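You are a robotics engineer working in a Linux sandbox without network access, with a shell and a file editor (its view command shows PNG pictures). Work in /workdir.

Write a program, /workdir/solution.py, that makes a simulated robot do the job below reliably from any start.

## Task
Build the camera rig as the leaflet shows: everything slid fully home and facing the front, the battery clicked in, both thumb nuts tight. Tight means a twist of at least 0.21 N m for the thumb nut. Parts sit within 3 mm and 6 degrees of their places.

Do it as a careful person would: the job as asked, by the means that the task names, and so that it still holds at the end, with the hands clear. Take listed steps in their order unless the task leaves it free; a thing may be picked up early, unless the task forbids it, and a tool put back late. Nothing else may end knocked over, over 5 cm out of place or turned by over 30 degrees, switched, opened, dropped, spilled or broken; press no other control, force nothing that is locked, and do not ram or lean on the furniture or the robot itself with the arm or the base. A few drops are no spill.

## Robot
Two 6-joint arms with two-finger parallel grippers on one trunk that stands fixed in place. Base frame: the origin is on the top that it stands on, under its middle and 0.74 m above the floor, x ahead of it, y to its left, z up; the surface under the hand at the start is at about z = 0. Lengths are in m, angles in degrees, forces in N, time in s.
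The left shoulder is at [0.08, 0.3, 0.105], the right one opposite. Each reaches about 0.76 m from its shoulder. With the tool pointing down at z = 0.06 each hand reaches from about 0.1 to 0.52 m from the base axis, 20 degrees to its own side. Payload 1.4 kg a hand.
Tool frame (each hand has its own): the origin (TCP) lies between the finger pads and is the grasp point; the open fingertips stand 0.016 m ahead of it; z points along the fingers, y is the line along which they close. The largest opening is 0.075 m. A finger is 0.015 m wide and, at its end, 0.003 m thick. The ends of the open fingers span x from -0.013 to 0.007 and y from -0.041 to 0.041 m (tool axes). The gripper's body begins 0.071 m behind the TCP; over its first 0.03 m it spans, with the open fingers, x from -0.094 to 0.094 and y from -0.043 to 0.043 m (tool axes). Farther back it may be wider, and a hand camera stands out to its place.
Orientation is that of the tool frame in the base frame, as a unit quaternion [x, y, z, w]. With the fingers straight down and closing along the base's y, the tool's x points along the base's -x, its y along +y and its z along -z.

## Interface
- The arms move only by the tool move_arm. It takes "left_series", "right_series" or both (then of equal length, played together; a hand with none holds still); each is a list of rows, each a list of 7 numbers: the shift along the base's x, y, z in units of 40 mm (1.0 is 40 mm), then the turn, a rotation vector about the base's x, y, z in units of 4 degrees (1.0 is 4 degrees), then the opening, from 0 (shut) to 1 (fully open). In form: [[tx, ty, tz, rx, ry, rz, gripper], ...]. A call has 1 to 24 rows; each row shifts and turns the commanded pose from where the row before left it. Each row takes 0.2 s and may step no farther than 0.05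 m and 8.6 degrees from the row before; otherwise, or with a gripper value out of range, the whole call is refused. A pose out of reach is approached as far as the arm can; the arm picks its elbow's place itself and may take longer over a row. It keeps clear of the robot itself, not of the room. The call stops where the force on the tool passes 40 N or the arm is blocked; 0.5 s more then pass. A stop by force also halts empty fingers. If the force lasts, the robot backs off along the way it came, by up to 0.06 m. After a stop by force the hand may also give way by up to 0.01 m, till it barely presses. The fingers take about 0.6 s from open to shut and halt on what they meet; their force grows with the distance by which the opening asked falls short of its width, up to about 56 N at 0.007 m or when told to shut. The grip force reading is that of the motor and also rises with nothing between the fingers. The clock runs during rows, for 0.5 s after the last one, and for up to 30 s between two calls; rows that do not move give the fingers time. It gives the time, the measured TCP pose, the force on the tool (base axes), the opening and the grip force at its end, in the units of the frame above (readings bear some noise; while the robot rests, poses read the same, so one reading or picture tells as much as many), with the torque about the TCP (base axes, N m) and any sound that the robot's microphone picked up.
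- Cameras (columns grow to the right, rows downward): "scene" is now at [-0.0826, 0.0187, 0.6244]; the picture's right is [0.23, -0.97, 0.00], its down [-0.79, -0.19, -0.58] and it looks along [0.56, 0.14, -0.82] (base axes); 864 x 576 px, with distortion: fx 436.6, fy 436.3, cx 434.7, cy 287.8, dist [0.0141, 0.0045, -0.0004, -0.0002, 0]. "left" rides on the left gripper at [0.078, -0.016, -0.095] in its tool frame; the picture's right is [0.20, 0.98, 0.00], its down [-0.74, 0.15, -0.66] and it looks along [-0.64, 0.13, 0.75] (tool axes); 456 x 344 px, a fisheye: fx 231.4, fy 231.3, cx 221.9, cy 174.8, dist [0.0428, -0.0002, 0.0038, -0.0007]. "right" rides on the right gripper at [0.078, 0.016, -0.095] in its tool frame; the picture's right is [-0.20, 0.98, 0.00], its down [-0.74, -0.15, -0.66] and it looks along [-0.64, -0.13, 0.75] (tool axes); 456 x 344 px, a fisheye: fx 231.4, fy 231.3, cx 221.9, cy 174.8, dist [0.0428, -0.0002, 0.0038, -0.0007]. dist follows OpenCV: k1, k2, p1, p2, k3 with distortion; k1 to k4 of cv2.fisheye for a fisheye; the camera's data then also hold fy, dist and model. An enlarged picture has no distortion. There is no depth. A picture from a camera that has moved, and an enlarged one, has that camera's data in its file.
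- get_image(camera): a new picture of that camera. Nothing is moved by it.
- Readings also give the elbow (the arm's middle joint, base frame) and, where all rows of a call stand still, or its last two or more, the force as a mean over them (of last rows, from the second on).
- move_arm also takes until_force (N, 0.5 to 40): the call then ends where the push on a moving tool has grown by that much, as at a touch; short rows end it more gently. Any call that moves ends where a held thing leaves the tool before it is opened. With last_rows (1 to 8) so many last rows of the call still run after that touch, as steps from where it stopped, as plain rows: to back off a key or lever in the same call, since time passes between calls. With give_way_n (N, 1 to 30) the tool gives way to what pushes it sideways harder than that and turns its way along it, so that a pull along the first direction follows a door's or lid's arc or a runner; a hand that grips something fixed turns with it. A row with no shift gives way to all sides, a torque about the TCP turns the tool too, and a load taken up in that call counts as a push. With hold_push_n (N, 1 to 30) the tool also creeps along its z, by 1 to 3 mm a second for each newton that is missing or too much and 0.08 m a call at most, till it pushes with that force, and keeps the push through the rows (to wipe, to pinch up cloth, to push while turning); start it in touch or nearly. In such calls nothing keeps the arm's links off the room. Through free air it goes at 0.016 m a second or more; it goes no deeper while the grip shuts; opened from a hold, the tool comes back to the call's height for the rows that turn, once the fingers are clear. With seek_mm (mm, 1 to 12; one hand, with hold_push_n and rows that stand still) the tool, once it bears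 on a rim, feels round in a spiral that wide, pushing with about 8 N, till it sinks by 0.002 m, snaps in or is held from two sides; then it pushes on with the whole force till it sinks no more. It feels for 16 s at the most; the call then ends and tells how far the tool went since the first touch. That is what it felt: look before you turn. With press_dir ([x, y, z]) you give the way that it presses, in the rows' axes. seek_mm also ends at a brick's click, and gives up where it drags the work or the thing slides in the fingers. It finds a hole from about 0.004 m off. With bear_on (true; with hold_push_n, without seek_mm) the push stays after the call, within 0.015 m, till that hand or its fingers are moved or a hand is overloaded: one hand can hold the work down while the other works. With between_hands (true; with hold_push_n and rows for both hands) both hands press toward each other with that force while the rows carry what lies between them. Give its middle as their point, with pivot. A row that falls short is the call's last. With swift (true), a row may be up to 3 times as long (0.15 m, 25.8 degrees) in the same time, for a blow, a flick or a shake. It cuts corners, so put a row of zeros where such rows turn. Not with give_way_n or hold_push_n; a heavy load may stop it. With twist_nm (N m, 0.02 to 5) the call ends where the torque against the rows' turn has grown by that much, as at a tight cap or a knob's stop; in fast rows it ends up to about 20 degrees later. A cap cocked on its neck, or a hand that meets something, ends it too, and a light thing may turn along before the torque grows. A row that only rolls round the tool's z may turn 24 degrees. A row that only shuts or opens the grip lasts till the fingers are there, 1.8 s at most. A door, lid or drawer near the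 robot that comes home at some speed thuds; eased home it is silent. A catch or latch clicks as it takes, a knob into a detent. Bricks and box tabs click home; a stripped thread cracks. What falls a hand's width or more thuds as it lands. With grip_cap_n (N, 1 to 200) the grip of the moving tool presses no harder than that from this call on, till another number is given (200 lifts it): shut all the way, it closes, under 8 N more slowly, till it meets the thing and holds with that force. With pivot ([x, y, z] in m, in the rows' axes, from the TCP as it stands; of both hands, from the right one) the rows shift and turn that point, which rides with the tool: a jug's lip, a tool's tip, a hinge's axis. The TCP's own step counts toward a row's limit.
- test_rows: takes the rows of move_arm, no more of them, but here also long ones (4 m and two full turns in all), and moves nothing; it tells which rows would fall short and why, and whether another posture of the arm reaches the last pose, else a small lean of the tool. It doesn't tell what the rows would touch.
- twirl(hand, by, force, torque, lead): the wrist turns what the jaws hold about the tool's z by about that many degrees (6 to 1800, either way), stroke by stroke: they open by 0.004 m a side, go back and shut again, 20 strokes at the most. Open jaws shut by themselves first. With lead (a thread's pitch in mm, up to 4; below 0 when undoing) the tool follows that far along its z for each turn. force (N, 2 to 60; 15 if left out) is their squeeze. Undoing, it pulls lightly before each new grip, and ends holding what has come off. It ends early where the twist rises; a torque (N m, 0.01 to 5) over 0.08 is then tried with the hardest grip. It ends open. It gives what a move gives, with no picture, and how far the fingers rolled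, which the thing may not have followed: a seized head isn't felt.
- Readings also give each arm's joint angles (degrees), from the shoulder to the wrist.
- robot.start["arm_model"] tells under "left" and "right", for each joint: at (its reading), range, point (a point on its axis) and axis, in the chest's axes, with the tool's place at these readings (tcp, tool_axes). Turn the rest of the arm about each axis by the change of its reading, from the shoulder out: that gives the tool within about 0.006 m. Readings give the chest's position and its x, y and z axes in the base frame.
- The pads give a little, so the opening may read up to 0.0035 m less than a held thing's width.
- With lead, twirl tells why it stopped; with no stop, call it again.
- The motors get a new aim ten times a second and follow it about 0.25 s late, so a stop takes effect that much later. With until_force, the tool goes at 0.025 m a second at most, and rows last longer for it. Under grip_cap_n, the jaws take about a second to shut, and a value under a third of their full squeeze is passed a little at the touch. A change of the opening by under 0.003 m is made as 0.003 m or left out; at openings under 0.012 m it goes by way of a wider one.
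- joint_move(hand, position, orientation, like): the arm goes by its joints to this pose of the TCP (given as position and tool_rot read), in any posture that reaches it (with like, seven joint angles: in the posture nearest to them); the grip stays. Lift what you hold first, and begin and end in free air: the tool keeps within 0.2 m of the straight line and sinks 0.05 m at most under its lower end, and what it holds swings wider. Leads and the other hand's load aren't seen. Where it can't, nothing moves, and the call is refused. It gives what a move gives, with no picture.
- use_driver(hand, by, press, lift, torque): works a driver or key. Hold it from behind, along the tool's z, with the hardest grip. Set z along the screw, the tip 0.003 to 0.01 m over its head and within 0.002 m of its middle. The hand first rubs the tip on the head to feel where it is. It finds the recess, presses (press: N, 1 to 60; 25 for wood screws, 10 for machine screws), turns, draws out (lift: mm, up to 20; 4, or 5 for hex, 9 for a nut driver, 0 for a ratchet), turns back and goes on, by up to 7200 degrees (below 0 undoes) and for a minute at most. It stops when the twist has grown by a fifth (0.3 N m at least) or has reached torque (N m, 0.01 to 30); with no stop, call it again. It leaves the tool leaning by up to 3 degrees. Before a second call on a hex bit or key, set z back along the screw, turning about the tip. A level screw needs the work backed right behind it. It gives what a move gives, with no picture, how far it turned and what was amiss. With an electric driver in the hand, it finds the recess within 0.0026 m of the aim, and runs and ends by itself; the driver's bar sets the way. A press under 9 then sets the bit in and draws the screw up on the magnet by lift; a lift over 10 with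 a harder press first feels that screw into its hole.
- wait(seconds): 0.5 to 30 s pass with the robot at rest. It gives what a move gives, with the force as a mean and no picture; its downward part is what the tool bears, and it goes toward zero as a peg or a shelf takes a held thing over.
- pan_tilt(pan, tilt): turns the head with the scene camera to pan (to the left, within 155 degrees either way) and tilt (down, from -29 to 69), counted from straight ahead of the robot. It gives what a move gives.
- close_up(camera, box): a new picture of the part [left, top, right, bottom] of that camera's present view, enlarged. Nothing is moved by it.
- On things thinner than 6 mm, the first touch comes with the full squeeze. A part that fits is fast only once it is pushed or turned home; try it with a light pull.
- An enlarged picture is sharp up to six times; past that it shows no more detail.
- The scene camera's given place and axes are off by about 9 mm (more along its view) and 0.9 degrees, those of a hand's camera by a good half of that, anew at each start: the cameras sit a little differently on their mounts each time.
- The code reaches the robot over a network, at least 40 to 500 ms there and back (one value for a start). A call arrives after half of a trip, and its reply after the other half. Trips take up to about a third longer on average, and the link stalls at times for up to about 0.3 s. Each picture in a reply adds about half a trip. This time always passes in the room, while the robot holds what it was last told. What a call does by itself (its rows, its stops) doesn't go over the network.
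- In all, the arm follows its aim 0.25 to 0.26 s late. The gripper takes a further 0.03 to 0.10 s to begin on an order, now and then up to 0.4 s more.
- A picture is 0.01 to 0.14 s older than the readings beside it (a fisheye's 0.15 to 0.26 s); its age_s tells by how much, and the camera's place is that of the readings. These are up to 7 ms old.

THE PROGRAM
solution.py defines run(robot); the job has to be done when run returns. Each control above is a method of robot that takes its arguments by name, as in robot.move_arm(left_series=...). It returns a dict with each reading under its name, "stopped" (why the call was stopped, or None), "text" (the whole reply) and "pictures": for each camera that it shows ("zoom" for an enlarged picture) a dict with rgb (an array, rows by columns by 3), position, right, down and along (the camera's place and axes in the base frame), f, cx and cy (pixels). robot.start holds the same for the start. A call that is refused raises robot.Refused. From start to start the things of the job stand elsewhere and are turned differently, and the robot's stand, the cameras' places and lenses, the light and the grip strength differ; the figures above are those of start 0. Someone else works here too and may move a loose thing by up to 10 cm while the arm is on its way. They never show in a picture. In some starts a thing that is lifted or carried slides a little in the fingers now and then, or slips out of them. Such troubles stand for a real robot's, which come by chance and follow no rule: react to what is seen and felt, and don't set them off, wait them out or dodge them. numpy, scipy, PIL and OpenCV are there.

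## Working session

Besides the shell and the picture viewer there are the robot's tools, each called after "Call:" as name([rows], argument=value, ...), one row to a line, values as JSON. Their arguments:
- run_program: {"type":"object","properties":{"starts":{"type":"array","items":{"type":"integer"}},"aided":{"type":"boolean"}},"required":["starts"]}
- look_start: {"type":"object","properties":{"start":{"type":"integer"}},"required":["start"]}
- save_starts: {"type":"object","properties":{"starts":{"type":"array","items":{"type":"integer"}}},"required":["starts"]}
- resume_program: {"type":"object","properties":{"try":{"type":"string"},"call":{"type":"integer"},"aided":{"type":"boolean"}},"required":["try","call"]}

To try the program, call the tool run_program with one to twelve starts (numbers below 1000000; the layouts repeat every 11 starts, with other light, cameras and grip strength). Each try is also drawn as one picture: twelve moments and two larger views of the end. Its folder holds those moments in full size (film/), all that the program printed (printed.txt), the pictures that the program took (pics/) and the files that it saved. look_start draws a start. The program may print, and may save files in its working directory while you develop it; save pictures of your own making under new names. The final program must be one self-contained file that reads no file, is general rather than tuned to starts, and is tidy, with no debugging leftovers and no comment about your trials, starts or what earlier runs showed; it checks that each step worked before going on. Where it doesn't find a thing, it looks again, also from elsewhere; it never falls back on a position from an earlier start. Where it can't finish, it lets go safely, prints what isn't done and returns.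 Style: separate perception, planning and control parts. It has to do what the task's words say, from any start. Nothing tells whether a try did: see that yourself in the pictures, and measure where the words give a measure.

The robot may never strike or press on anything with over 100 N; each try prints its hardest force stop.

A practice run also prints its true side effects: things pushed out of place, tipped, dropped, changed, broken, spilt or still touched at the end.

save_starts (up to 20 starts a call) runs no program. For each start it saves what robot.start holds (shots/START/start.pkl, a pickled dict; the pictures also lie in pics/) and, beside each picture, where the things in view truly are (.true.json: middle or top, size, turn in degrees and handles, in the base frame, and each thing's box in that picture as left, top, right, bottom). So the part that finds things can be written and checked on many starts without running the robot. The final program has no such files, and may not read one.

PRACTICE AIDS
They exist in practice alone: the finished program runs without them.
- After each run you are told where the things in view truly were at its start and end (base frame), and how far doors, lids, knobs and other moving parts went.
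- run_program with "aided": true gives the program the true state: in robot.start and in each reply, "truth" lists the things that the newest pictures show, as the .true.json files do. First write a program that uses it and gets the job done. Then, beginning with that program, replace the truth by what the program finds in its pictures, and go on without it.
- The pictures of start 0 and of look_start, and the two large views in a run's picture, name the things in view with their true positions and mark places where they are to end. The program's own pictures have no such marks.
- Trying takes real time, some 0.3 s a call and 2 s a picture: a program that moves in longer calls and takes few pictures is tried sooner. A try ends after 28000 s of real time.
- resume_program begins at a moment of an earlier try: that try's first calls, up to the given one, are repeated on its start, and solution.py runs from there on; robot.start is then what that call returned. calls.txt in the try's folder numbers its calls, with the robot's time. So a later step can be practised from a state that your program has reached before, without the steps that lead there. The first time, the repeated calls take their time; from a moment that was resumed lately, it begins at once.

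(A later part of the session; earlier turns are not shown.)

```bash
cd /workdir && cat src/c_models.py && sed -n 1,330p src/h_grasps.py
```

```text
# =====================================================================================
# The things of the job. Lengths in mm; x is to the right, -y the front, z = 0 the foot
# =====================================================================================

TABLE_COLOUR = (205, 200, 200)
DARK, SLATE, GREY, WHITE = (62, 62, 64), (100, 100, 104), (175, 172, 175), (215, 215, 220)
RED, GREEN, BLUE, ORANGE = (215, 70, 62), (75, 190, 110), (105, 150, 210), (235, 160, 65)
WOOD, BRASS, PINE, STEEL = (190, 115, 65), (185, 145, 45), (205, 155, 95), (120, 117, 115)
SIDES = (-1, 1)


def span(side, a, b):
    return sorted((side * a, side * b))


def shoe(x, z, half, gap, slot, front, stop, back, height, lip):
    """A red slide-in shoe that is open to the front."""
    solids = [box((x - half, x + half), (stop, back), (z, z + height), RED)]
    for side in SIDES:
        rail = ((half, front), (half, stop), (gap, stop), (gap, front + 3.5), (gap + 3.5, front))
        solids += [slab([(x + side * a, b) for a, b in rail], (z + lip, z + height), RED),
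                   box(sorted((x + side * slot, x + side * half)), (front, stop), (z, z + lip), RED)]
    return solids


def shoe_foot(y):
    """The foot and locking wheel under the light and the microphone."""
    outline = [(i * a, y + j * b) for a, b in ((10, 8.5), (8, 10.5)) for i in SIDES for j in SIDES]
    return [slab(outline, (0, 3.3), GREY, 0.3), Drum((0, y, 3.3), (0, y, 9), 5.5, DARK, drawn=False),
            Drum((0, y, 9), (0, y, 14), 11, DARK, drawn=False)]


def make_models():
    """Each thing's shape; the undrawn solids hide and collide but give no edges."""
    stand = [box(90, 65, (0, 11.5), DARK, 1.5), box(125, (-15.5, 32.1), (31, 40), GREY, 0.7),
             box(28.2, (-63.3, -15.5), (31, 40), GREY, 0.7), Drum((0, 5, 11), (0, 5, 31), 16, DARK, drawn=False),
             *shoe(0, 40, 27.6, 15.7, 20.5, -16.5, 27.2, 32.1, 8.2, 4.5),
             *[Drum((side * 105, 5, 40), (side * 105, 5, 164), 4, GREY, bevel=0.7) for side in SIDES]]
    bar = [box(125, (-5, 27), (0, 12), GREY, 0.5)]
    for side in SIDES:
        bar += [box(span(side, 29.5, 60.5), (-27, -5), (0, 12), GREY, 0.5),
                Drum((side * 105, 11, -0.02), (side * 105, 11, 12.02), 4.7, STEEL, bevel=0),
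                *shoe(side * 45, 12, 15.5, 6.7, 11.5, 0, 22.3, 26.2, 6.2, 4)]
    camera = [box(50, (-4, 36), (10, 42), DARK, 1), box((-50, 10.5), (-4, 36), (42, 69.5), WHITE, 1),
              box((45.1, 50), (-4, 36), (42, 69.5), WHITE, 0.5), box((10.5, 45.1), (-4, 7.6), (42, 69.5), WHITE, 0.5),
              box((10.5, 45.1), (24.3, 36), (42, 69.5), WHITE, 0.5), box(35.5, (36, 36.6), (16, 59.7), DARK, 0),
              Drum((0, -39, 39.5), (0, -22, 39.5), 20, SLATE, bevel=1),
              Drum((0, -22, 39.5), (0, -4, 39.5), 22.1, DARK, bevel=1),
              Drum((-16.3, 22.4, 69.5), (-16.3, 22.4, 71), 9, DARK), Drum((-36.2, 9.7, 69.5), (-36.2, 9.7, 71.3), 4.5, RED),
              box(19.2, (-6, 38), (0, 4.2), DARK, 0.5), box(14, (-4, 36), (4.2, 10), DARK, drawn=False)]
    hood = [*[box(span(side, 24.7, 28), 15, (0, 50), DARK) for side in SIDES],
            box(24.7, 15, (0, 3.3), DARK), box(24.7, 15, (46.7, 50), DARK),
            Drum((0, -1.2, 25), (0, 14.5, 25), 23.5, DARK, bore=20.2)]
    light = [box(29, (-4.8, 13.5), (16, 59.6), DARK, 1.5), box(23, (-5.1, -4.8), (21, 57), (225, 215, 180), 0),
             box(29, (-13.5, -4.8), (16, 20.3), DARK), *shoe_foot(1.7)]
    for side in SIDES:
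        light += [box(span(side, 25.4, 29), (-13.5, -4.8), (20.3, 59), DARK),
                  box(span(side, 21, 25.4), (-13.5, -9.6), (20.3, 59), DARK)]
    microphone = [Drum((0, -42, 34), (0, -1.7, 34), 9.1, GREY, bevel=1), Drum((0, -1.7, 34), (0, 14.5, 34), 13.5, RED, bevel=1),
                  Drum((0, 14.5, 34), (0, 42, 34), 10.2, SLATE, bevel=1), box(5, (1, 11), (14, 22), RED, drawn=False),
                  *shoe_foot(5.8)]
    holder = [box(36, 20, (0, 4.2), PINE, 0.7)]
    for side in SIDES:
        holder += [box(36, span(side, 2.6, 12), (4.2, 22), PINE, 0.7), box(span(side, 26, 36), 2.6, (4.2, 22), PINE, 0.7)]
    plates = []
    for side in SIDES:
        outline = ((-35, 300), (35, 300), (35, 205.3), (30, 200.3), (-30, 200.3), (-35, 205.3))
        plates += [slab([(60 + x, side * y) for x, y in outline], (-1, 0.1), STEEL, 0),
                   Drum((60, side * 300, 0), (60, side * 300, 160), 46, STEEL, drawn=False),
                   *[Drum((x, side * y, -1), (x, side * y, 0.11), 2.8, TABLE_COLOUR, bevel=0)
                     for x in (40, 80) for y in (210, 250)]]
    board = [(x, y + 0.87 * back, z - 0.5 * back) for x in (-210, 210) for y, z in ((-97, 144), (55, 405)) for back in (0, 2)]
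    easel = [Block(board, WHITE, 0), box(228, (-111, 113), (131, 138.5), PINE, 1), box(210, (-94, 99), (138.5, 141), GREY, 0),
             *[box(span(side, 209, 220), (-99, 107), (0, 131), PINE, 1) for side in SIDES],
             Block([(x, y, z) for x in (-170, 170) for y, z in ((-88, 141), (52, 385), (99, 141))], GREY, drawn=False)]
    shapes = dict(
        stand=stand, bar=bar, camera=camera, hood=hood, light=light, microphone=microphone, holder=holder,
        plates=plates, easel=easel,
        filled_holder=holder + [box(25, 2.1, (5, 49), ORANGE), box(13, 2.1, (49, 63), ORANGE, 0.7)],
        windshield=[Drum((0, -15, 15.5), (0, 24.5, 15.5), 15.7, BLUE, bore=9.3, bevel=0),
                    Drum((0, 0, 15.5), (0, 26, 15.5), 14.3, BLUE, bore=10.1, bevel=0), Ball((0, -26, 15.5), (0, -4, 15.5), 15.7, BLUE),
                    Drum((0, -26.05, 15.5), (0, -25, 15.5), 1, (10, 15, 25), bevel=0)],
        filter=[box(25, 2.1, (0, 44), ORANGE), box(13, 2.1, (44, 58), ORANGE, 0.7)],
        battery=[box(17, 8, (0, 28.6), DARK, 0.7), box(17, 8, (28.6, 43), GREEN, 1.2)],
        grip=[Drum((0, 0, 0), (0, 0, 95), 14.5, WOOD, bore=4.8, bevel=1.4)],
        nut=[Drum((0, 0, 6), (0, 0, 15), 14.2, BRASS, bore=4, bevel=1.2), Drum((0, 0, 0), (0, 0, 6), 8.5, BRASS, bore=4)])
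    return {name: Model(solids) for name, solids in shapes.items()}


def make_finger(side):
    """A finger in the tool's axes; its tip touches the plane y = 0."""
    def section(z, back, thick):
        front, inner = 7 + 1.5 * (16 - z) / 66, -0.2 + 2.6 * (16 - z) / 66
        return [(x, side * y, z) for x in (front, back) for y in (inner, thick)]

    tip, bend, kink = section(16, -3.5, 3.1), section(2, -18.1, 5.4), section(-11, -28.2, 7.5)
    middle, root, plate = section(-35, -46.9, 17.3), section(-50, -62, 23.4), section(-70, -96, 24)
    return Model([Block(tip + bend + kink, STEEL, 0), Block(kink + middle, STEEL, 0),
                  Block(middle + root, STEEL, drawn=False), Block(section(-50, -96, 24) + plate, STEEL, drawn=False)])


def make_palm(hand):
    """The gripper's body and its camera, in the tool's axes."""
    y = -17 if hand == "left" else 17
    return Model([box((-96, 7), 43, (-91, -62), STEEL, drawn=False), box((-96, -70), 16, (-116, -88), STEEL, drawn=False),
                  Drum((-44, 0, -88), (-44, 0, -196), 30, STEEL, drawn=False),
                  Drum((-20, y / 2, -120), (80, y, -108), 7, STEEL, drawn=False),
                  Drum((85, y - 15, -106), (85, y + 15, -106), 17, STEEL, drawn=False)])


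MODELS = make_models()
FINGERS = [make_finger(side) for side in SIDES]
PALMS = {hand: make_palm(hand) for hand in HANDS}
POLE = Model([Drum((0, 0, 0), (0, 0, 45), 52, STEEL, drawn=False), Drum((0, 0, 0), (0, 0, 560), 28, STEEL, drawn=False)])
MOUNTS = [Model([box((20, 100), span(side, 193, 407), (0, 66), STEEL, drawn=False)]) for side in SIDES]
KEEP_OUT = MOUNTS + [Model([Drum((0, 0, 0), (0, 0, 50), 57, STEEL, drawn=False), Drum((0, 0, 0), (0, 0, 560), 36, STEEL, drawn=False)])]


# =====================================================================================
# Planning: grasps, and the way from where a thing lies to where it belongs
# =====================================================================================

class Pinch(NamedTuple):
    """Two opposite spots of a thing (mm): their middle, their line and distance, and how far the tips pass them.

    A weak pinch only serves to bring a thing nearer.
    For a thin thing that lies flat, `down` points to the table, which the tips skim however they lean.
    """
    centre: tuple
    axis: np.ndarray
    width: float
    cost: float = 0.0
    over: float = 7.0
    soft: bool = False
    down: np.ndarray = None
    weak: bool = False

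    def contact(self):
        """The middle of the pinch in the tool's axes."""
        return np.array([1.75 - 0.45 * self.over, 0, 16 - self.over]) * MM

    def opening(self):
        return min(WIDEST, (self.width + 24) * MM)

    def tool(self, angle, side):
        y, centre = side * self.axis, np.array(self.centre) * MM
        z = rot(self.axis * angle * DEG) @ unit(np.cross(self.axis, Z if abs(self.axis[2]) < 0.9 else X))
        T = pose(centre, np.column_stack([np.cross(y, z), y, z])) @ pose(-self.contact())
        if self.down is None:
            return T
        return pose((self.over * MM - ((apply(T, FINGERS[0].corners) - centre) @ self.down).max()) * self.down) @ T

    def tools(self, step):
        found = np.array([self.tool(angle, side) for angle in np.arange(0, 360, step) for side in SIDES])
        return found if self.down is None else found[found[:, :3, 2] @ self.down > 0.4]


def all_round(axis, *pinches):
    """The same pinches of round spots from the other sides."""
    return [pinch._replace(axis=rot(axis * angle * DEG) @ pinch.axis) for pinch in pinches for angle in range(15, 180, 15)]


class Grasp(NamedTuple):
    """The tool's pose in a thing's axes. A skewed grasp does not meet the thing's faces squarely."""
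    tool: np.ndarray
    pinch: Pinch
    cost: float
    skewed: bool = False

    def pads(self):
        return self.tool @ pose(self.pinch.contact())

    def width(self):
        return self.pinch.width * MM

    def fills(self, opening):
        """Whether fingers that are shut to this opening have the thing between them."""
        give = 0.55 * self.width() if self.pinch.soft else min(8 * MM, 0.7 * self.width())
        return self.width() - give < opening < self.width() + 5 * MM


HAND_VIEW = unit(np.array([-0.6, 0, 0.8]))


def spins(axis, centre, count):
    centre = pose(np.array(centre) * MM)
    return np.array([centre @ turn(axis, 2 * math.pi * i / count) @ inv(centre) for i in range(count)])


def finger_points(opening, step=3 * MM):
    return np.vstack([finger.skin(step).reshape(-1, 3) + side * opening / 2 * Y for side, finger in zip(SIDES, FINGERS)])


def above_table(hand, tools):
    """Whether a hand may be clear of the table in some poses."""
    outline = np.vstack([finger_points(0.03, 0.02), PALMS[hand].corners])
    return (tools[..., 2, :3] @ outline.T).min(-1) + tools[..., 2, 3] > 0


class Handling:
    """How one kind of thing is taken: its mass, its squeeze, its symmetries, and how it may be put down.

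    The spare pinches are for a thing that has tumbled or is hard to reach.
    """

    def __init__(self, kind, mass, squeeze, pinches, spares, symmetries=np.eye(4)[None], rests=(np.eye(3),)):
        self.kind, self.model, self.mass, self.squeeze = kind, MODELS[kind], mass, squeeze
        self.pinches, self.spares, self.symmetries, self.rests = pinches, spares, symmetries, rests
        self.round = unit(rotvec(symmetries[1, :3, :3])) if len(symmetries) > 2 else np.zeros(3)
        self._square = None

    def clears(self, T, points, gap):
        points = apply(T, points)
        points = points[self.model.box_distance(points) < gap * MM]
        return not len(points) or self.model.distance(points).min() > gap * MM

    def admits(self, pinch):
        """A test whether only the pads touch the thing in a grasp, and nothing does on the way in."""
        closed, opened = finger_points((pinch.width + 3) * MM), finger_points(pinch.opening())
        opened = np.vstack([opened - back * Z for back in (0, 0.012, 0.025)])
        palms = np.vstack([palm.skin(14 * MM) for palm in PALMS.values()]).reshape(-1, 3)
        return lambda square, T: self.clears(square, closed, 0.7) and self.clears(T, opened, 2) and self.clears(T, palms, 6)

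    def foreshortening(self, T):
        """The cost of the hand's camera seeing a round thing end on."""
        return 12 * max(0.0, abs(self.round @ T[:3, :3] @ HAND_VIEW) - 0.6)

    def square_grasps(self):
        if self._square is None:
            self._square = []
            for pinch in self.pinches:
                admits, tools = self.admits(pinch), pinch.tools(5 if len(self.pinches) == 1 else 10)
                self._square += [Grasp(T, pinch, pinch.cost + pinch.soft * self.foreshortening(T)) for T in tools if admits(T, T)]
        return self._square

    def skewed_tools(self, pinch, squares, upright):
        """Some grasps turned a little: about the upright, or for a weak pinch so as to lift the hand's camera."""
        middle, pads = pose(np.array(pinch.centre) * MM), pose(pinch.contact())
        if pinch.weak:
            return [(skew, squares @ pads @ turn(Z, skew * DEG) @ inv(pads)) for skew in (0, -12, 12)]
        return [(skew, middle @ turn(upright, skew * DEG) @ inv(middle) @ squares)
                for skew in ((0,) if self.round.any() else (0, -8, 8, -16, 16, -24, 24))]

    def awkward_grasps(self, arms, T, random):
        """Some skewed, in-between and spare grasps that reach the thing at this pose."""
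        found = []
        for pinch in self.pinches + [spare for spare in self.spares if spare.down is None or abs(T[2, :3] @ spare.down) > 0.9]:
            admits, squares = self.admits(pinch), pinch.tools(2 if pinch.weak else 5)
            for skew, tools in self.skewed_tools(pinch, squares, T[2, :3]):
                placed = T @ self.symmetries[:, None] @ tools
                fits = np.any([above_table(arm.hand, placed) & (arm.posture_for(placed, True)[1] > 2.5 * DEG) for arm in arms], (0, 1))
                found += [(Grasp(tool, pinch, pinch.cost + abs(skew) / 12, abs(skew) > 10), square, admits)
                          for tool, square in zip(tools[fits], squares[fits])]
        found.sort(key=lambda option: option[0].cost + 3 * random.uniform())
        return list(itertools.islice((grasp for grasp, square, admits in found if admits(square, grasp.tool)), 700))


LYING = rot(90 * DEG * X)
HANDLINGS = {handling.kind: handling for handling in (
    Handling("camera", 0.23, 56,
             [Pinch((0, -15, 39.5), X, 44.2, over=5), Pinch((0, -32, 39.5), X, 40, 4.0, 4),
              *[Pinch((side * 38, 16, 60), Y, 40, 1.0, 5) for side in SIDES]],
             [*all_round(Y, Pinch((0, -15, 39.5), X, 44.2, 1.0, 5)),
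              *[Pinch((side * 40, 16, z), Y, 40, 1.2, 5) for side in SIDES for z in (20, 40)]]),
    Handling("battery", 0.03, 40,
             [Pinch((0, 0, 37.5), X, 34, over=3), Pinch((0, 0, 37), Y, 16, 0.5, 4), Pinch((0, 0, 21), X, 34, 0.3, 3)],
             [Pinch((0, 0, 21.5), Z, 43, 0.5, 3), Pinch((0, 0, 21), Y, 16, 0.7, 4), Pinch((0, 0, 6), X, 34, 0.5, 3)],
             spins(Z, (0, 0, 0), 2), (np.eye(3), LYING)),
    Handling("hood", 0.03, 40,
             [Pinch((0, 0, 25), X, 56), Pinch((0, 0, 38), X, 56, 0.4, 5), Pinch((0, 0, 12), X, 56, 0.4, 5),
              Pinch((0, 0, 25), Z, 50, 0.2), *[Pinch((side * 26, 0, 38), Y, 30, 1.0, 4) for side in SIDES]],
             [Pinch((0, 0, 48), Y, 30, 1.0, 4), *[Pinch((0, side * 8, 25), X, 56, 0.6, 3) for side in SIDES],
              *[Pinch((0, side * 8, 25), Z, 50, 0.8, 3) for side in SIDES]],
             spins(Y, (0, 0, 25), 2)),
    Handling("grip", 0.05, 56,
             [Pinch((0, 0, 48), X, 29, 0, 9), Pinch((0, 0, 65), X, 29, 0.1, 9), Pinch((0, 0, 89), X, 29, 0.5, 6)],
             [Pinch((0, 0, 15), X, 29, 0.8, 6), Pinch((0, 0, 48), X, 29, 0.5, 4),
              *[Pinch((0, 0, z), X, 29, 4.5 - 0.6 * over + 0.15 * (z - 88), over, weak=True) for z in (88, 92) for over in (7, 5, 3)]],
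             spins(Z, (0, 0, 0), 24)),
    Handling("bar", 0.15, 56,
             [Pinch((0, 11, 7.5), Y, 32, over=1.5), *[Pinch((side * 45, -16, 7.5), X, 31, 0.3, 1.5) for side in SIDES]],
             [Pinch((0, 11, 6), Z, 12, 0.5, 5), Pinch((0, 11, 4), Y, 32, 0.5, 3),
              *[Pinch((side * 45, -16, 4), X, 31, 0.8, 3) for side in SIDES]]),
    Handling("nut", 0.03, 56, [Pinch((0, 0, 11), X, 28.4, over=4)],
             [Pinch((0, 0, 2.5), X, 17, 0.5, 2), Pinch((0, 0, 8.5), X, 28.4, 0.5, 2)], spins(Z, (0, 0, 0), 24)),
    Handling("light", 0.06, 56,
             [Pinch((0, 0, 45), X, 58, 0.2), Pinch((0, 0, 30), X, 58), Pinch((0, 4.3, 52), Y, 18.3, 1.0),
              *[Pinch((side * 25, 0, 48), Y, 27, 1.0, 3) for side in SIDES]],
             [*[Pinch((side * 25, 0, z), Y, 27, 1.0, 3) for side in SIDES for z in (24, 36)],
              *[Pinch((side * 22, 4.3, 37.8), Z, 43.6, 1.0, 3) for side in SIDES], Pinch((0, 1.7, 11.5), X, 22, 1.5, 2)]),
    Handling("microphone", 0.05, 56,
             [Pinch((0, 6.4, 34), X, 27, over=6), Pinch((0, -15, 34), X, 18.2, 0.4, 6),
              Pinch((0, 27, 34), X, 20.4, 0.6, 6), Pinch((0, -31, 34), X, 18.2, 0.8, 6)],
             all_round(Y, Pinch((0, -17, 34), X, 18.2, 0.6, 4), Pinch((0, 29, 34), X, 20.4, 0.8, 4),
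                       Pinch((0, -33, 34), X, 18.2, 1.0, 4))),
    Handling("filter", 0.01, 30,
             [Pinch((0, 0, 54), X, 26, over=4), Pinch((0, 0, 53), Y, 4.2, 0.2, 3)],
             [Pinch((0, 0, 33), X, 50, 0.6, 4), *[Pinch((side * 18, 0, 33), Y, 4.2, 0.5, 4) for side in SIDES],
              *[Pinch((0, 0, z), axis, width, 0.5, 0.2, down=side * Y)
                for side in SIDES for z, axis, width in ((25, X, 50), (52, X, 26), (29, Z, 58))]],
             spins(Z, (0, 0, 0), 2), ()),
    Handling("windshield", 0.005, 20, [Pinch((0, -2, 15.5), X, 31, over=10, soft=True)], [], spins(Y, (0, 0, 15.5), 24)))}


class Joint(NamedTuple):
    """Where a thing belongs on its host (mm), the way that it goes in, and how far from there it first meets it.

    Its tips have to find the host, it takes the forces (N), and the last stretch needs a latch pressed or a thread turned.
    """
    name: str
    kind: str
    host: str
    seat: tuple
    way: np.ndarray
    travel: float
    tips: tuple
    forces: tuple
    shoe: bool = False
    last_stretch: float = 0.0

    def at(self, short, above=0.0):
        """The thing's pose on its host when it is so far (m) short of its seat."""
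        return pose(np.array(self.seat) * MM - short * self.way + above * Z)

    def entry(self, gap):
        travel = self.travel * MM
        return self.at(travel, gap) if self.shoe else self.at(travel + gap)

    def symmetry_toward(self, T):
        """The symmetry that turns a thing with this pose on its host the nearest to its seat."""
        symmetries = HANDLINGS[self.kind].symmetries
        return symmetries[np.trace(T @ symmetries, axis1=1, axis2=2).argmax()]


FOOT = ((0, 0, 0),)
LIGHTLY, FIRMLY = (2.5, 3.5, 4), (3, 6, 9)
JOINTS = (
    Joint("camera", "camera", "stand", (0, -11, 40), Y, 46, ((0, 16, 0),), FIRMLY, shoe=True),
    Joint("battery", "battery", "camera", (27.8, 16, 42), -Z, 27.5, ((-12, 0, 0), (12, 0, 0)), FIRMLY, last_stretch=10),
    Joint("hood", "hood", "camera", (0, -37, 14.5), Y, 16.5, ((0, 14.5, 25),), FIRMLY),
    Joint("left grip", "grip", "stand", (-105, 5, 40), -Z, 124, FOOT, FIRMLY),
    Joint("right grip", "grip", "stand", (105, 5, 40), -Z, 124, FOOT, FIRMLY),
    Joint("top bar", "bar", "stand", (0, -6, 135), -Z, 29, ((-105, 11, 0), (105, 11, 0)), FIRMLY),
    Joint("left nut", "nut", "stand", (-105, 5, 147), -Z, 17, FOOT, LIGHTLY, last_stretch=7),
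    Joint("right nut", "nut", "stand", (105, 5, 147), -Z, 17, FOOT, LIGHTLY, last_stretch=7),
    Joint("light", "light", "bar", (-45, 10.1, 12), Y, 25, ((0, 1.7, 0),), LIGHTLY, shoe=True),
    Joint("microphone", "microphone", "bar", (45, 6.0, 12), Y, 25, ((0, 5.8, 0),), LIGHTLY, shoe=True),
    Joint("filter", "filter", "light", (0, -7.2, 20.3), -Z, 39, ((-18, 0, 0), (18, 0, 0)), LIGHTLY),
    Joint("windshield", "windshield", "microphone", (0, -28, 18.5), Y, 40, ((0, 26, 15.5),), LIGHTLY))


def rest(kind, rotation=None):
    """A thing's pose on the table at the origin, with its middle above that."""
    model, T = MODELS[kind], pose(rotation=rotation)
    corners = apply(T, model.corners)
    lowest = min([apply(T, block.corners)[:, 2].min() for block in model.blocks]
                 + [apply(T, [drum.start, drum.end])[:, 2].min() - drum.radius * np.linalg.norm(np.cross(T[2, :3], drum.axis))
                    for drum in model.drums])
    return shift(*(-(corners.min(0) + corners.max(0))[:2] / 2), -lowest) @ T


def lift_of(arm, kind, T):
    """The shift that takes a thing off the table: far out it also comes nearer, beside an arm's mount it leaves that."""
    for mount in MOUNTS:
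        if mount.box_distance(apply(T, MODELS[kind].corners)).min() < 0.01:
            return 0.025 * Z + 0.03 * unit((T[:3, 3] - mount.centre) * [1, 1, 0])
    out = (T[:3, 3] - arm.kinematics.base) * [1, 1, 0]
    far = 0.0 if kind == "filter" else np.clip((np.linalg.norm(out) - 0.5) / 0.1, 0, 1)
    return (0.03 - 0.015 * far) * Z - 0.02 * far * unit(out)


def comfort(arm, tools):
    """The cost of a series of tool poses (first axis), by the room to the joints' ends and to a locked wrist."""
    q, room = arm.posture_for(tools, rough=True)
    room, locked = room.min(0), np.maximum(0, np.abs(q[..., 4]).max(0) / (25 * DEG) - 2)
    return np.where(room > 2.5 * DEG, 2 * np.maximum(0, 1 - room / (14 * DEG)) ** 2 + locked ** 2, np.inf)


def crowding(gap):
    return 2 * max(0.0, 1 - gap / (10 * MM)) ** 2 if gap > 1.5 * MM else np.inf


class Sites:
    """The costs of some grasps of a thing, for one arm, at some places. Room is checked only on demand."""

    def __init__(self, transfer, arm, paths, way=None):
        """The thing passes the poses of a path and is let go or taken at the last; without a way it is on the table."""
        self.transfer, self.arm, self.paths, self.way = transfer, arm, paths, way
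        self.obstacles = transfer.world.obstacles_when_parked(arm, transfer.ignored)
        variants = transfer.variants
        self.costs = np.full((len(paths),) + variants.shape[:2], np.inf, np.float32)
        self.checked = np.zeros(self.costs.shape, bool)
        upright, above = None, None
        for i, path in enumerate(paths):
            if upright is None or not np.allclose(upright, path[-1, 2]):
                upright, above = path[-1, 2], np.nonzero(above_table(arm.hand, path[-1] @ variants))
            tools = path[[0, -1], None] @ variants[above]
            aside = np.arccos(np.clip(tools[-1, :, :3, 2] @ (-Z if way is None else way), -1, 1))
            self.costs[i][above] = comfort(arm, tools) + transfer.base[above[0]] + aside ** 2 * (0.6 if way is None else 1.0)
        if way is not None:
            self.costs[:, [grasp.skewed or grasp.pinch.weak for grasp in transfer.grasps]] = np.inf
        self.best = self.costs.min(2)

    def check(self, place, grasp):
        """Makes the cost of the cheapest variant a true one; tells whether it already was."""
        index = place, grasp, self.costs[place, grasp].argmin()
        if self.checked[index]:
            return True
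        width, tools = self.transfer.grasps[grasp].width(), self.paths[place] @ self.transfer.variants[index[1:]]
        backing = np.array([tools[-1] @ shift(z=-back) for back in (0, 0.015, 0.03)])
        gap = FAR
        for poses, opening in ((backing, min(width + 12 * MM, WIDEST)), (tools, width)):
            q, room = self.arm.posture_for(poses)
            if gap < MM or room.min() < DEG:
                gap = 0.0
            else:
                gap = min(gap, Space(self.arm, self.obstacles, self.transfer.world.wall, opening).clearance(q, 12 * MM).min())
        self.costs[index] += crowding(gap) + (0 if self.way is None else self.brittleness(tools, self.transfer.grasps[grasp]))
        self.checked[index], self.best[place, grasp] = True, self.costs[place, grasp].min()
        return False

    def brittleness(self, tools, grasp):
        """The cost of some tool poses getting out of reach if the load swings a little between the pads."""
        pads = pose(grasp.pinch.contact())
        swung = np.array([tools @ pads @ turn(Y, side * 5 * DEG) @ inv(pads) for side in SIDES])
        return 1.2 * np.clip(1 - self.arm.posture_for(swung)[1].min() / (6 * DEG), 0, 1)

    def symmetry(self, place, grasp):
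        return self.transfer.handling.symmetries[self.costs[place, grasp].argmin()]

    def hold(self, place, grasp):
        return Hold(self.arm, self.transfer.grasps[grasp], self.symmetry(place, grasp))

    def sound(self, count):
        """Up to so many grasps, spread over all costs, that truly fit at the first place."""
        found = np.flatnonzero(np.isfinite(self.best[0]))
        found = found[np.argsort(self.best[0, found])][::len(found) // (8 * count) + 1]
        for grasp in found:
            while np.isfinite(self.best[0, grasp]) and not self.check(0, grasp):
                pass
        return sorted(found[np.isfinite(self.best[0, found])], key=lambda grasp: self.best[0, grasp])[:count]


class Hold(NamedTuple):
    """An arm's grasp on one of a thing's symmetries."""
    arm: Arm
```

```bash
cd /workdir && sed -n 400,422p runs/084_start146/calls.txt | cut -c1-260; cat dev/sh.py; ls runs/084_start146 | grep ov04[01] ; python3 dev/sh.py '084_start146' 420 402 404 415 417
```

```text
400 662.0 s get_image
401 666.5 s move_arm
402 666.6 s get_image
403 668.1 s move_arm
404 668.3 s get_image
405 670.2 s move_arm
406 671.3 s move_arm
407 672.5 s move_arm
408 674.1 s move_arm
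409 675.2 s move_arm
410 676.6 s move_arm
411 678.7 s move_arm
412 682.5 s move_arm
413 682.6 s get_image
414 687.1 s move_arm
415 687.2 s get_image
416 688.8 s move_arm
417 688.9 s get_image
418 690.9 s move_arm
419 692.0 s move_arm
420 693.0 s move_arm
421 694.7 s move_arm
422 695.8 s move_arm
import sys,cv2,glob,numpy as np
run=glob.glob('runs/'+sys.argv[1])[0]; ims=[]; H=int(sys.argv[2])
allf=sorted(glob.glob(run+'/ov*.jpg')); fs=[]
for a in sys.argv[3:]:
    if a.startswith('-'): fs+=allf[int(a):]
    elif '-' in a: lo,hi=map(int,a.split('-')); fs+=[f for f in allf if lo<=int(f[-8:-4])<=hi]
    else: fs.append(run+'/ov%04d.jpg'%int(a))
for f in fs:
    im=cv2.imread(f); s=H/im.shape[0]; im=cv2.resize(im,None,fx=s,fy=s,interpolation=cv2.INTER_AREA if s<1 else cv2.INTER_CUBIC)[:H]
    cv2.putText(im,f[-8:-4],(2,14),0,.5,(0,255,0),1); ims.append(im)
rows=[[]]
for im in ims:
    if sum(i.shape[1] for i in rows[-1])+im.shape[1]>1400 and rows[-1]: rows.append([])
    rows[-1].append(im)
rows=[np.hstack(r) for r in rows]; W=max(r.shape[1] for r in rows)
cv2.imwrite('out/a.png',np.vstack([np.pad(r,((0,0),(0,W-r.shape[1]),(0,0))) for r in rows]))
ov0400.jpg
ov0402.jpg
ov0404.jpg
ov0413.jpg
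ov0415.jpg
ov0417.jpg
```

```bash
cd /workdir && cat src/i_control.py
```

```text
# =====================================================================================
# Control: moving a soft arm with friction in its joints
# =====================================================================================

class Trouble(Exception):
    """A step did not work; it may be tried anew."""


class Driver:
    """Moves one arm. Postures are those that the joints should read; the commands lie beyond them.

    A small filter learns how far the robot's own aim lies from the reckoned one, the sag and the friction.
    """

    FRICTION = np.array([0.25, 0.45, 0.55, 0.43, 0.4, 0.38]) * DEG
    SCATTER = np.array([0.12, 0.18, 0.18, 0.18, 0.12, 0.14]) * DEG
    AIM_DOUBT = np.diag(np.concatenate([spread_of(2.5, 0.5), np.zeros(12)]) ** 2)
    ROWS = 24

    def __init__(self, world, arm):
        self.world, self.robot, self.arm, self.kinematics = world, world.robot, arm, arm.kinematics
        self.command, self.opening, self.squeeze = arm.q.copy(), WIDEST, None
        self.lean, self.sag, self.friction = np.zeros(6), np.zeros(6), self.FRICTION.copy()
        self.doubt = self.AIM_DOUBT + np.diag(np.concatenate([np.zeros(6), self.SCATTER, 0.2 * self.FRICTION]) ** 2)
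        self.force, self.moment, self.heard = np.zeros(3), np.zeros(3), ""

    def waypoints(self, commands):
        """Commanded postures, with more between those that are too far apart for one row."""
        found = [self.command]
        for q in np.clip(commands, self.kinematics.low + 0.3 * DEG, self.kinematics.high - 0.3 * DEG):
            distance, angle = pose_gap(*self.kinematics.tool(np.array([found[-1], q])))
            found += list(np.linspace(found[-1], q, int(max(distance / 0.045, angle / (7.5 * DEG))) + 2)[1:])
        return found[1:]

    def rows(self, commands):
        tools = self.kinematics.tool(np.array([self.command, *commands]))
        return np.array([[*(T[:3, 3] - before[:3, 3]) / 0.04, *rotvec(T[:3, :3] @ before[:3, :3].T) / (4 * DEG),
                          self.opening / WIDEST] for before, T in zip(tools, tools[1:])]).tolist()

    def has_lost_load(self, look):
        """Fingers that are shut feel whether their load is there; where they only cradle it, that takes a look."""
        load = self.arm.load
        if load is None or not load.grasp.fills(self.arm.width):
            return load is not None
        return look and self.opening > 0 and not self.world.look_at(self.arm.camera, load).good

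    def send(self, commands, **options):
        """Plays commanded postures. It goes on after a stop for a lost load if the load is still there."""
        hand = self.arm.hand
        while commands:
            commands = self.waypoints(commands)
            played, commands = commands[:self.ROWS], commands[self.ROWS:]
            reply = self.robot.move_arm(**{hand + "_series": self.rows(played)}, **options)
            self.world.read(reply)
            self.command, stop = played[-1], reply["stopped"] or ""
            self.force, self.moment = np.array(reply[hand + "_contact_force"]), np.array(reply[hand + "_ft_torque"])
            self.heard += "".join(line for line in reply["text"].split("\n") if line.startswith("heard"))
            alarm = re.search(r"row (\d+).*left the tool", stop)
            if stop or "out of reach" in reply["text"]:
                self.command = self.arm.q.copy()
                self.doubt += 2 * self.AIM_DOUBT
                if alarm:
                    commands = played[int(alarm[1]):] + commands
                elif stop or commands:
                    self.lean = np.zeros(6)
                    raise Trouble(f"the {hand} arm was stopped: {stop or 'out of reach'}")
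            if self.has_lost_load(bool(alarm)):
                raise Trouble(f"the {self.arm.load.kind} has slipped")

    def give(self, q, force, point):
        """How far the commands must lie beyond a posture for the hand to exert a force at a point of the tool."""
        q = q + self.arm.links.bends(q)
        lever = self.kinematics.tool(q)[:3, :3] @ point
        return self.kinematics.jacobian(q).T @ np.concatenate([force, np.cross(lever, force)]) / Kinematics.STIFFNESS

    def bearing(self, q):
        """The part of the command that carries the load."""
        load = self.arm.load
        if load is None:
            return self.sag
        return self.sag + self.give(q, 9.81 * HANDLINGS[load.kind].mass * Z, apply(load.local, load.model.centre))

    def commands(self, postures):
        found, before = [], self.arm.q
        for q in postures:
            self.lean = np.clip(self.lean + (q - before) / (0.15 * DEG), -1, 1)
            found.append(q + self.lean * self.friction + self.bearing(q))
            before = q
        return found

    def learn(self, start):
        """Takes in where the joints have come to rest in free air."""
        q, axes = self.arm.q, np.eye(6)
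        axes[3:, 3:] = self.kinematics.tool(q)[:3, :3]
        slopes = np.hstack([np.linalg.solve(self.kinematics.jacobian(q), axes), np.eye(6), np.diag(self.lean)])
        sliding = (np.abs(self.lean) > 0.99) & (np.abs(q - start) > 0.1 * DEG)
        noise = np.diag(np.where(sliding, self.SCATTER, self.friction) ** 2)
        miss = self.command - self.lean * self.friction - self.bearing(q) - q
        if miss @ np.linalg.solve(slopes @ self.doubt @ slopes.T + noise, miss) > 40:
            self.doubt += self.AIM_DOUBT
        gain = self.doubt @ slopes.T @ np.linalg.inv(slopes @ self.doubt @ slopes.T + noise)
        step = gain @ miss
        self.doubt -= gain @ slopes @ self.doubt
        self.command = self.command - slopes[:, :6] @ step[:6]
        self.sag, self.friction = self.sag + step[6:12], self.friction + step[12:]

    def forget(self, travel):
        """The sag that was learnt in one place holds less in the next."""
        keep = np.ones(18)
        keep[6:12] = math.exp(-travel / 0.12 - 0.05)
        self.sag = self.sag * keep[6:12]
        self.doubt = self.doubt * np.outer(keep, keep) + np.diag((1 - keep ** 2) * np.tile(1.3 * self.SCATTER, 3) ** 2)

    def follow(self, postures, free=True):
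        """Passes through postures, one a row; free tells that nothing is touched at the end."""
        start = self.arm.q
        if free:
            self.forget(stride(start, postures[-1]))
        commands = self.commands(postures)
        self.send(commands + commands[-1:])
        distance, angle = pose_gap(*self.kinematics.tool(np.array([postures[-1], self.arm.q])))
        if free and (distance > 0.025 or angle > 7 * DEG):
            self.doubt += 4 * self.AIM_DOUBT
            self.retreat(np.array([start, *postures]))
            raise Trouble(f"the {self.arm.hand} arm has met something")
        if free:
            self.learn(start)

    def retreat(self, way):
        """Takes the force off and goes back a little along a way on which the arm was held up."""
        way = way[stride(way, self.arm.q).argmin()::-1]
        self.relax()
        self.follow(list(way[:1 + np.cumprod(stride(way, way[0]) < 0.04).sum()]), free=False)

    def home_in(self, goal, onward, miss, tolerance, attempts=8):
        """Comes up to a posture till miss() is small, each joint from the side that it will go on from."""
        run_up = np.where(onward < goal, -1, 1) * np.maximum(np.abs(onward - goal), 0.3 * DEG)
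        for attempt in range(attempts):
            self.follow([goal - share * run_up for share in (0.7, 1, 1, 0.6, 0.3, 0.1, 0)], free=False)
            self.sag = self.sag + (0.8 if attempt < 2 else 0.55) * np.clip(goal - self.arm.q, -DEG, DEG)
            if miss() < tolerance * (1 + 0.1 * attempt):
                break

    def carry_on(self, changes):
        """Shifts the present command by some changes of posture, one a row."""
        commands = list(self.command + changes)
        self.send(commands + commands[-1:])

    def press(self, postures, force, point, ramp=2):
        """Passes through postures while the hand exerts a force (base axes) at a point of the tool."""
        postures = [postures[0]] * (ramp - 1) + list(postures)
        commands = [command + min(1, (i + 1) / ramp) * self.give(q, force, point)
                    for i, (q, command) in enumerate(zip(postures, self.commands(postures)))]
        self.send(commands + commands[-1:])

    def bear_down(self, force, point):
        """Builds up a strong force for a moment. The arm yields so far under it that the call may be stopped."""
        q = self.arm.q
        give, easy = self.give(q, force, point), q + self.bearing(q)
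        gentle = min(0.7, 0.08 / pose_gap(*self.kinematics.tool(np.array([q, q + give])))[0])
        try:
            self.send([easy + share * give for share in (*np.linspace(0, gentle, 5)[1:], gentle, 1, 1, gentle, gentle / 2, 0, 0)])
        except Trouble:
            self.relax()

    def relax(self, rows=2):
        """Takes the force off where the hand stands."""
        self.lean = np.zeros(6)
        easy = self.arm.q + self.bearing(self.arm.q)
        self.send([*np.linspace(self.command, easy, rows)[1:], easy])

    def posture(self, T):
        q, room = self.arm.posture_for(T)
        if np.min(room) < 0:
            raise Trouble(f"a pose is out of the {self.arm.hand} arm's reach")
        return q

    def first_free(self, tools):
        """The posture for the first of some tool poses that is within reach and has room, or else for the last."""
        q, room = self.arm.posture_for(np.array(tools))
        fitting = np.flatnonzero((room > 2 * DEG) & (self.space().clearance(q) > 5 * MM))
        return q[fitting[0]] if len(fitting) else self.posture(tools[-1])

    def postures_near(self, tools):
        """Postures for tool poses, kept within the joints' ranges."""
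        q = self.arm.posture_for(np.array(tools))[0]
        return list(np.clip(q, self.kinematics.low + DEG, self.kinematics.high - DEG))

    def line(self, goal, step=8 * MM):
        """Postures along the straight way to a true tool pose."""
        start = self.arm.tool.pose()
        distance, angle = pose_gap(start, goal)
        count = int(max(distance, 0.15 * angle) / step) + 1
        return self.posture(np.array([blend(start, goal, (i + 1) / count) for i in range(count)]))

    def glide(self, goal, step=8 * MM, free=True):
        self.follow(self.line(goal, step), free)

    def withdraw(self, offset):
        """Shifts the hand (base axes); where a joint is at its end, the hand leans instead."""
        postures, start = [self.arm.q], self.kinematics.tool(self.arm.q)
        for share in np.linspace(0, 1, int(np.linalg.norm(offset) / (6 * MM)) + 2)[1:]:
            postures.append(self.kinematics.nearest(pose(share * offset) @ start, postures[-1]))
        self.follow(postures[1:], free=False)

    def space(self):
        load = self.arm.load
        return Space(self.arm, self.world.obstacles(self.arm), self.world.wall,
                     self.opening if load is None else self.arm.width, None if load is None else (load.model, load.local))

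    def way_to(self, goal, demands):
        """A way to a posture that keeps the first gap and height of some that it can."""
        space = self.space()
        demands = demands or [(0.025, 0.11)] * (self.arm.load is None) + [(0.025, 0.0), (0.01, 0.0)]
        return next(filter(None, (Router(space, self.arm.q, goal, *demand).find() for demand in demands)), None)

    def travel(self, goal, demands=()):
        """Goes through free space to a posture, the slower the nearer it is to something."""
        space, way = self.space(), self.way_to(goal, demands)
        if way is None:
            raise Trouble(f"there is no free way for the {self.arm.hand} arm")
        postures = []
        for a, b in zip(way, way[1:]):
            fine = between(a, b, 4 * MM)
            along = stride(a, fine)
            pace = np.clip(4 * MM + 0.7 * space.clearance(fine), 6 * MM, 0.04)
            pace[[0, -1]] = np.minimum(pace[[0, -1]], 0.01)
            pace = np.sqrt((pace ** 2 + 0.012 * np.abs(along[:, None] - along)).min(1))
            times = np.concatenate([[0], np.cumsum(np.diff(along) / pace[1:])])
            shares = np.interp(np.linspace(0, times[-1], int(times[-1]) + 2)[1:], times, np.linspace(0, 1, len(fine)))
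            postures += list(a + shares[:, None] * (b - a))
        self.follow(postures)

    def shut(self, squeeze):
        options = {} if squeeze == self.squeeze else {"grip_cap_n": squeeze}
        self.opening, self.squeeze = 0.0, squeeze
        self.send([self.command] * 3, **options)

    def close_to(self, width):
        """Closes the fingers to a width and no farther. They make no small steps, so they open again for each try."""
        asked, self.squeeze = width - 0.4 * MM, None
        for _ in range(6):
            self.opening = width + 7 * MM
            self.send([self.command] * 2, grip_cap_n=200)
            self.opening = asked
            self.send([self.command] * 3)
            if abs(self.arm.width - width) < 0.22 * MM:
                break
            asked -= np.clip(0.6 * (self.arm.width - width), -0.25 * MM, 0.25 * MM)

    def open(self, opening):
        self.opening = min(opening, WIDEST)
        self.follow([self.arm.q] * 3, free=False)

    def park(self, demands=()):
        """Folds the arm away to its own side."""
        postures = np.array([self.arm.folded(swing) for swing in (110, 125, 95, 140)])
        if stride(postures, self.arm.q).min() > 0.03:
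            self.travel(postures[self.space().clearance(postures).argmax()], demands)


class Drivers(dict):
    """The drivers of both arms."""

    def __init__(self, world):
        super().__init__({arm: Driver(world, arm) for arm in world.arms})

    def use(self, arm):
        """An arm's driver, once the other arm is out of its way."""
        for other, driver in self.items():
            if other is not arm:
                driver.park()
        return self[arm]
```

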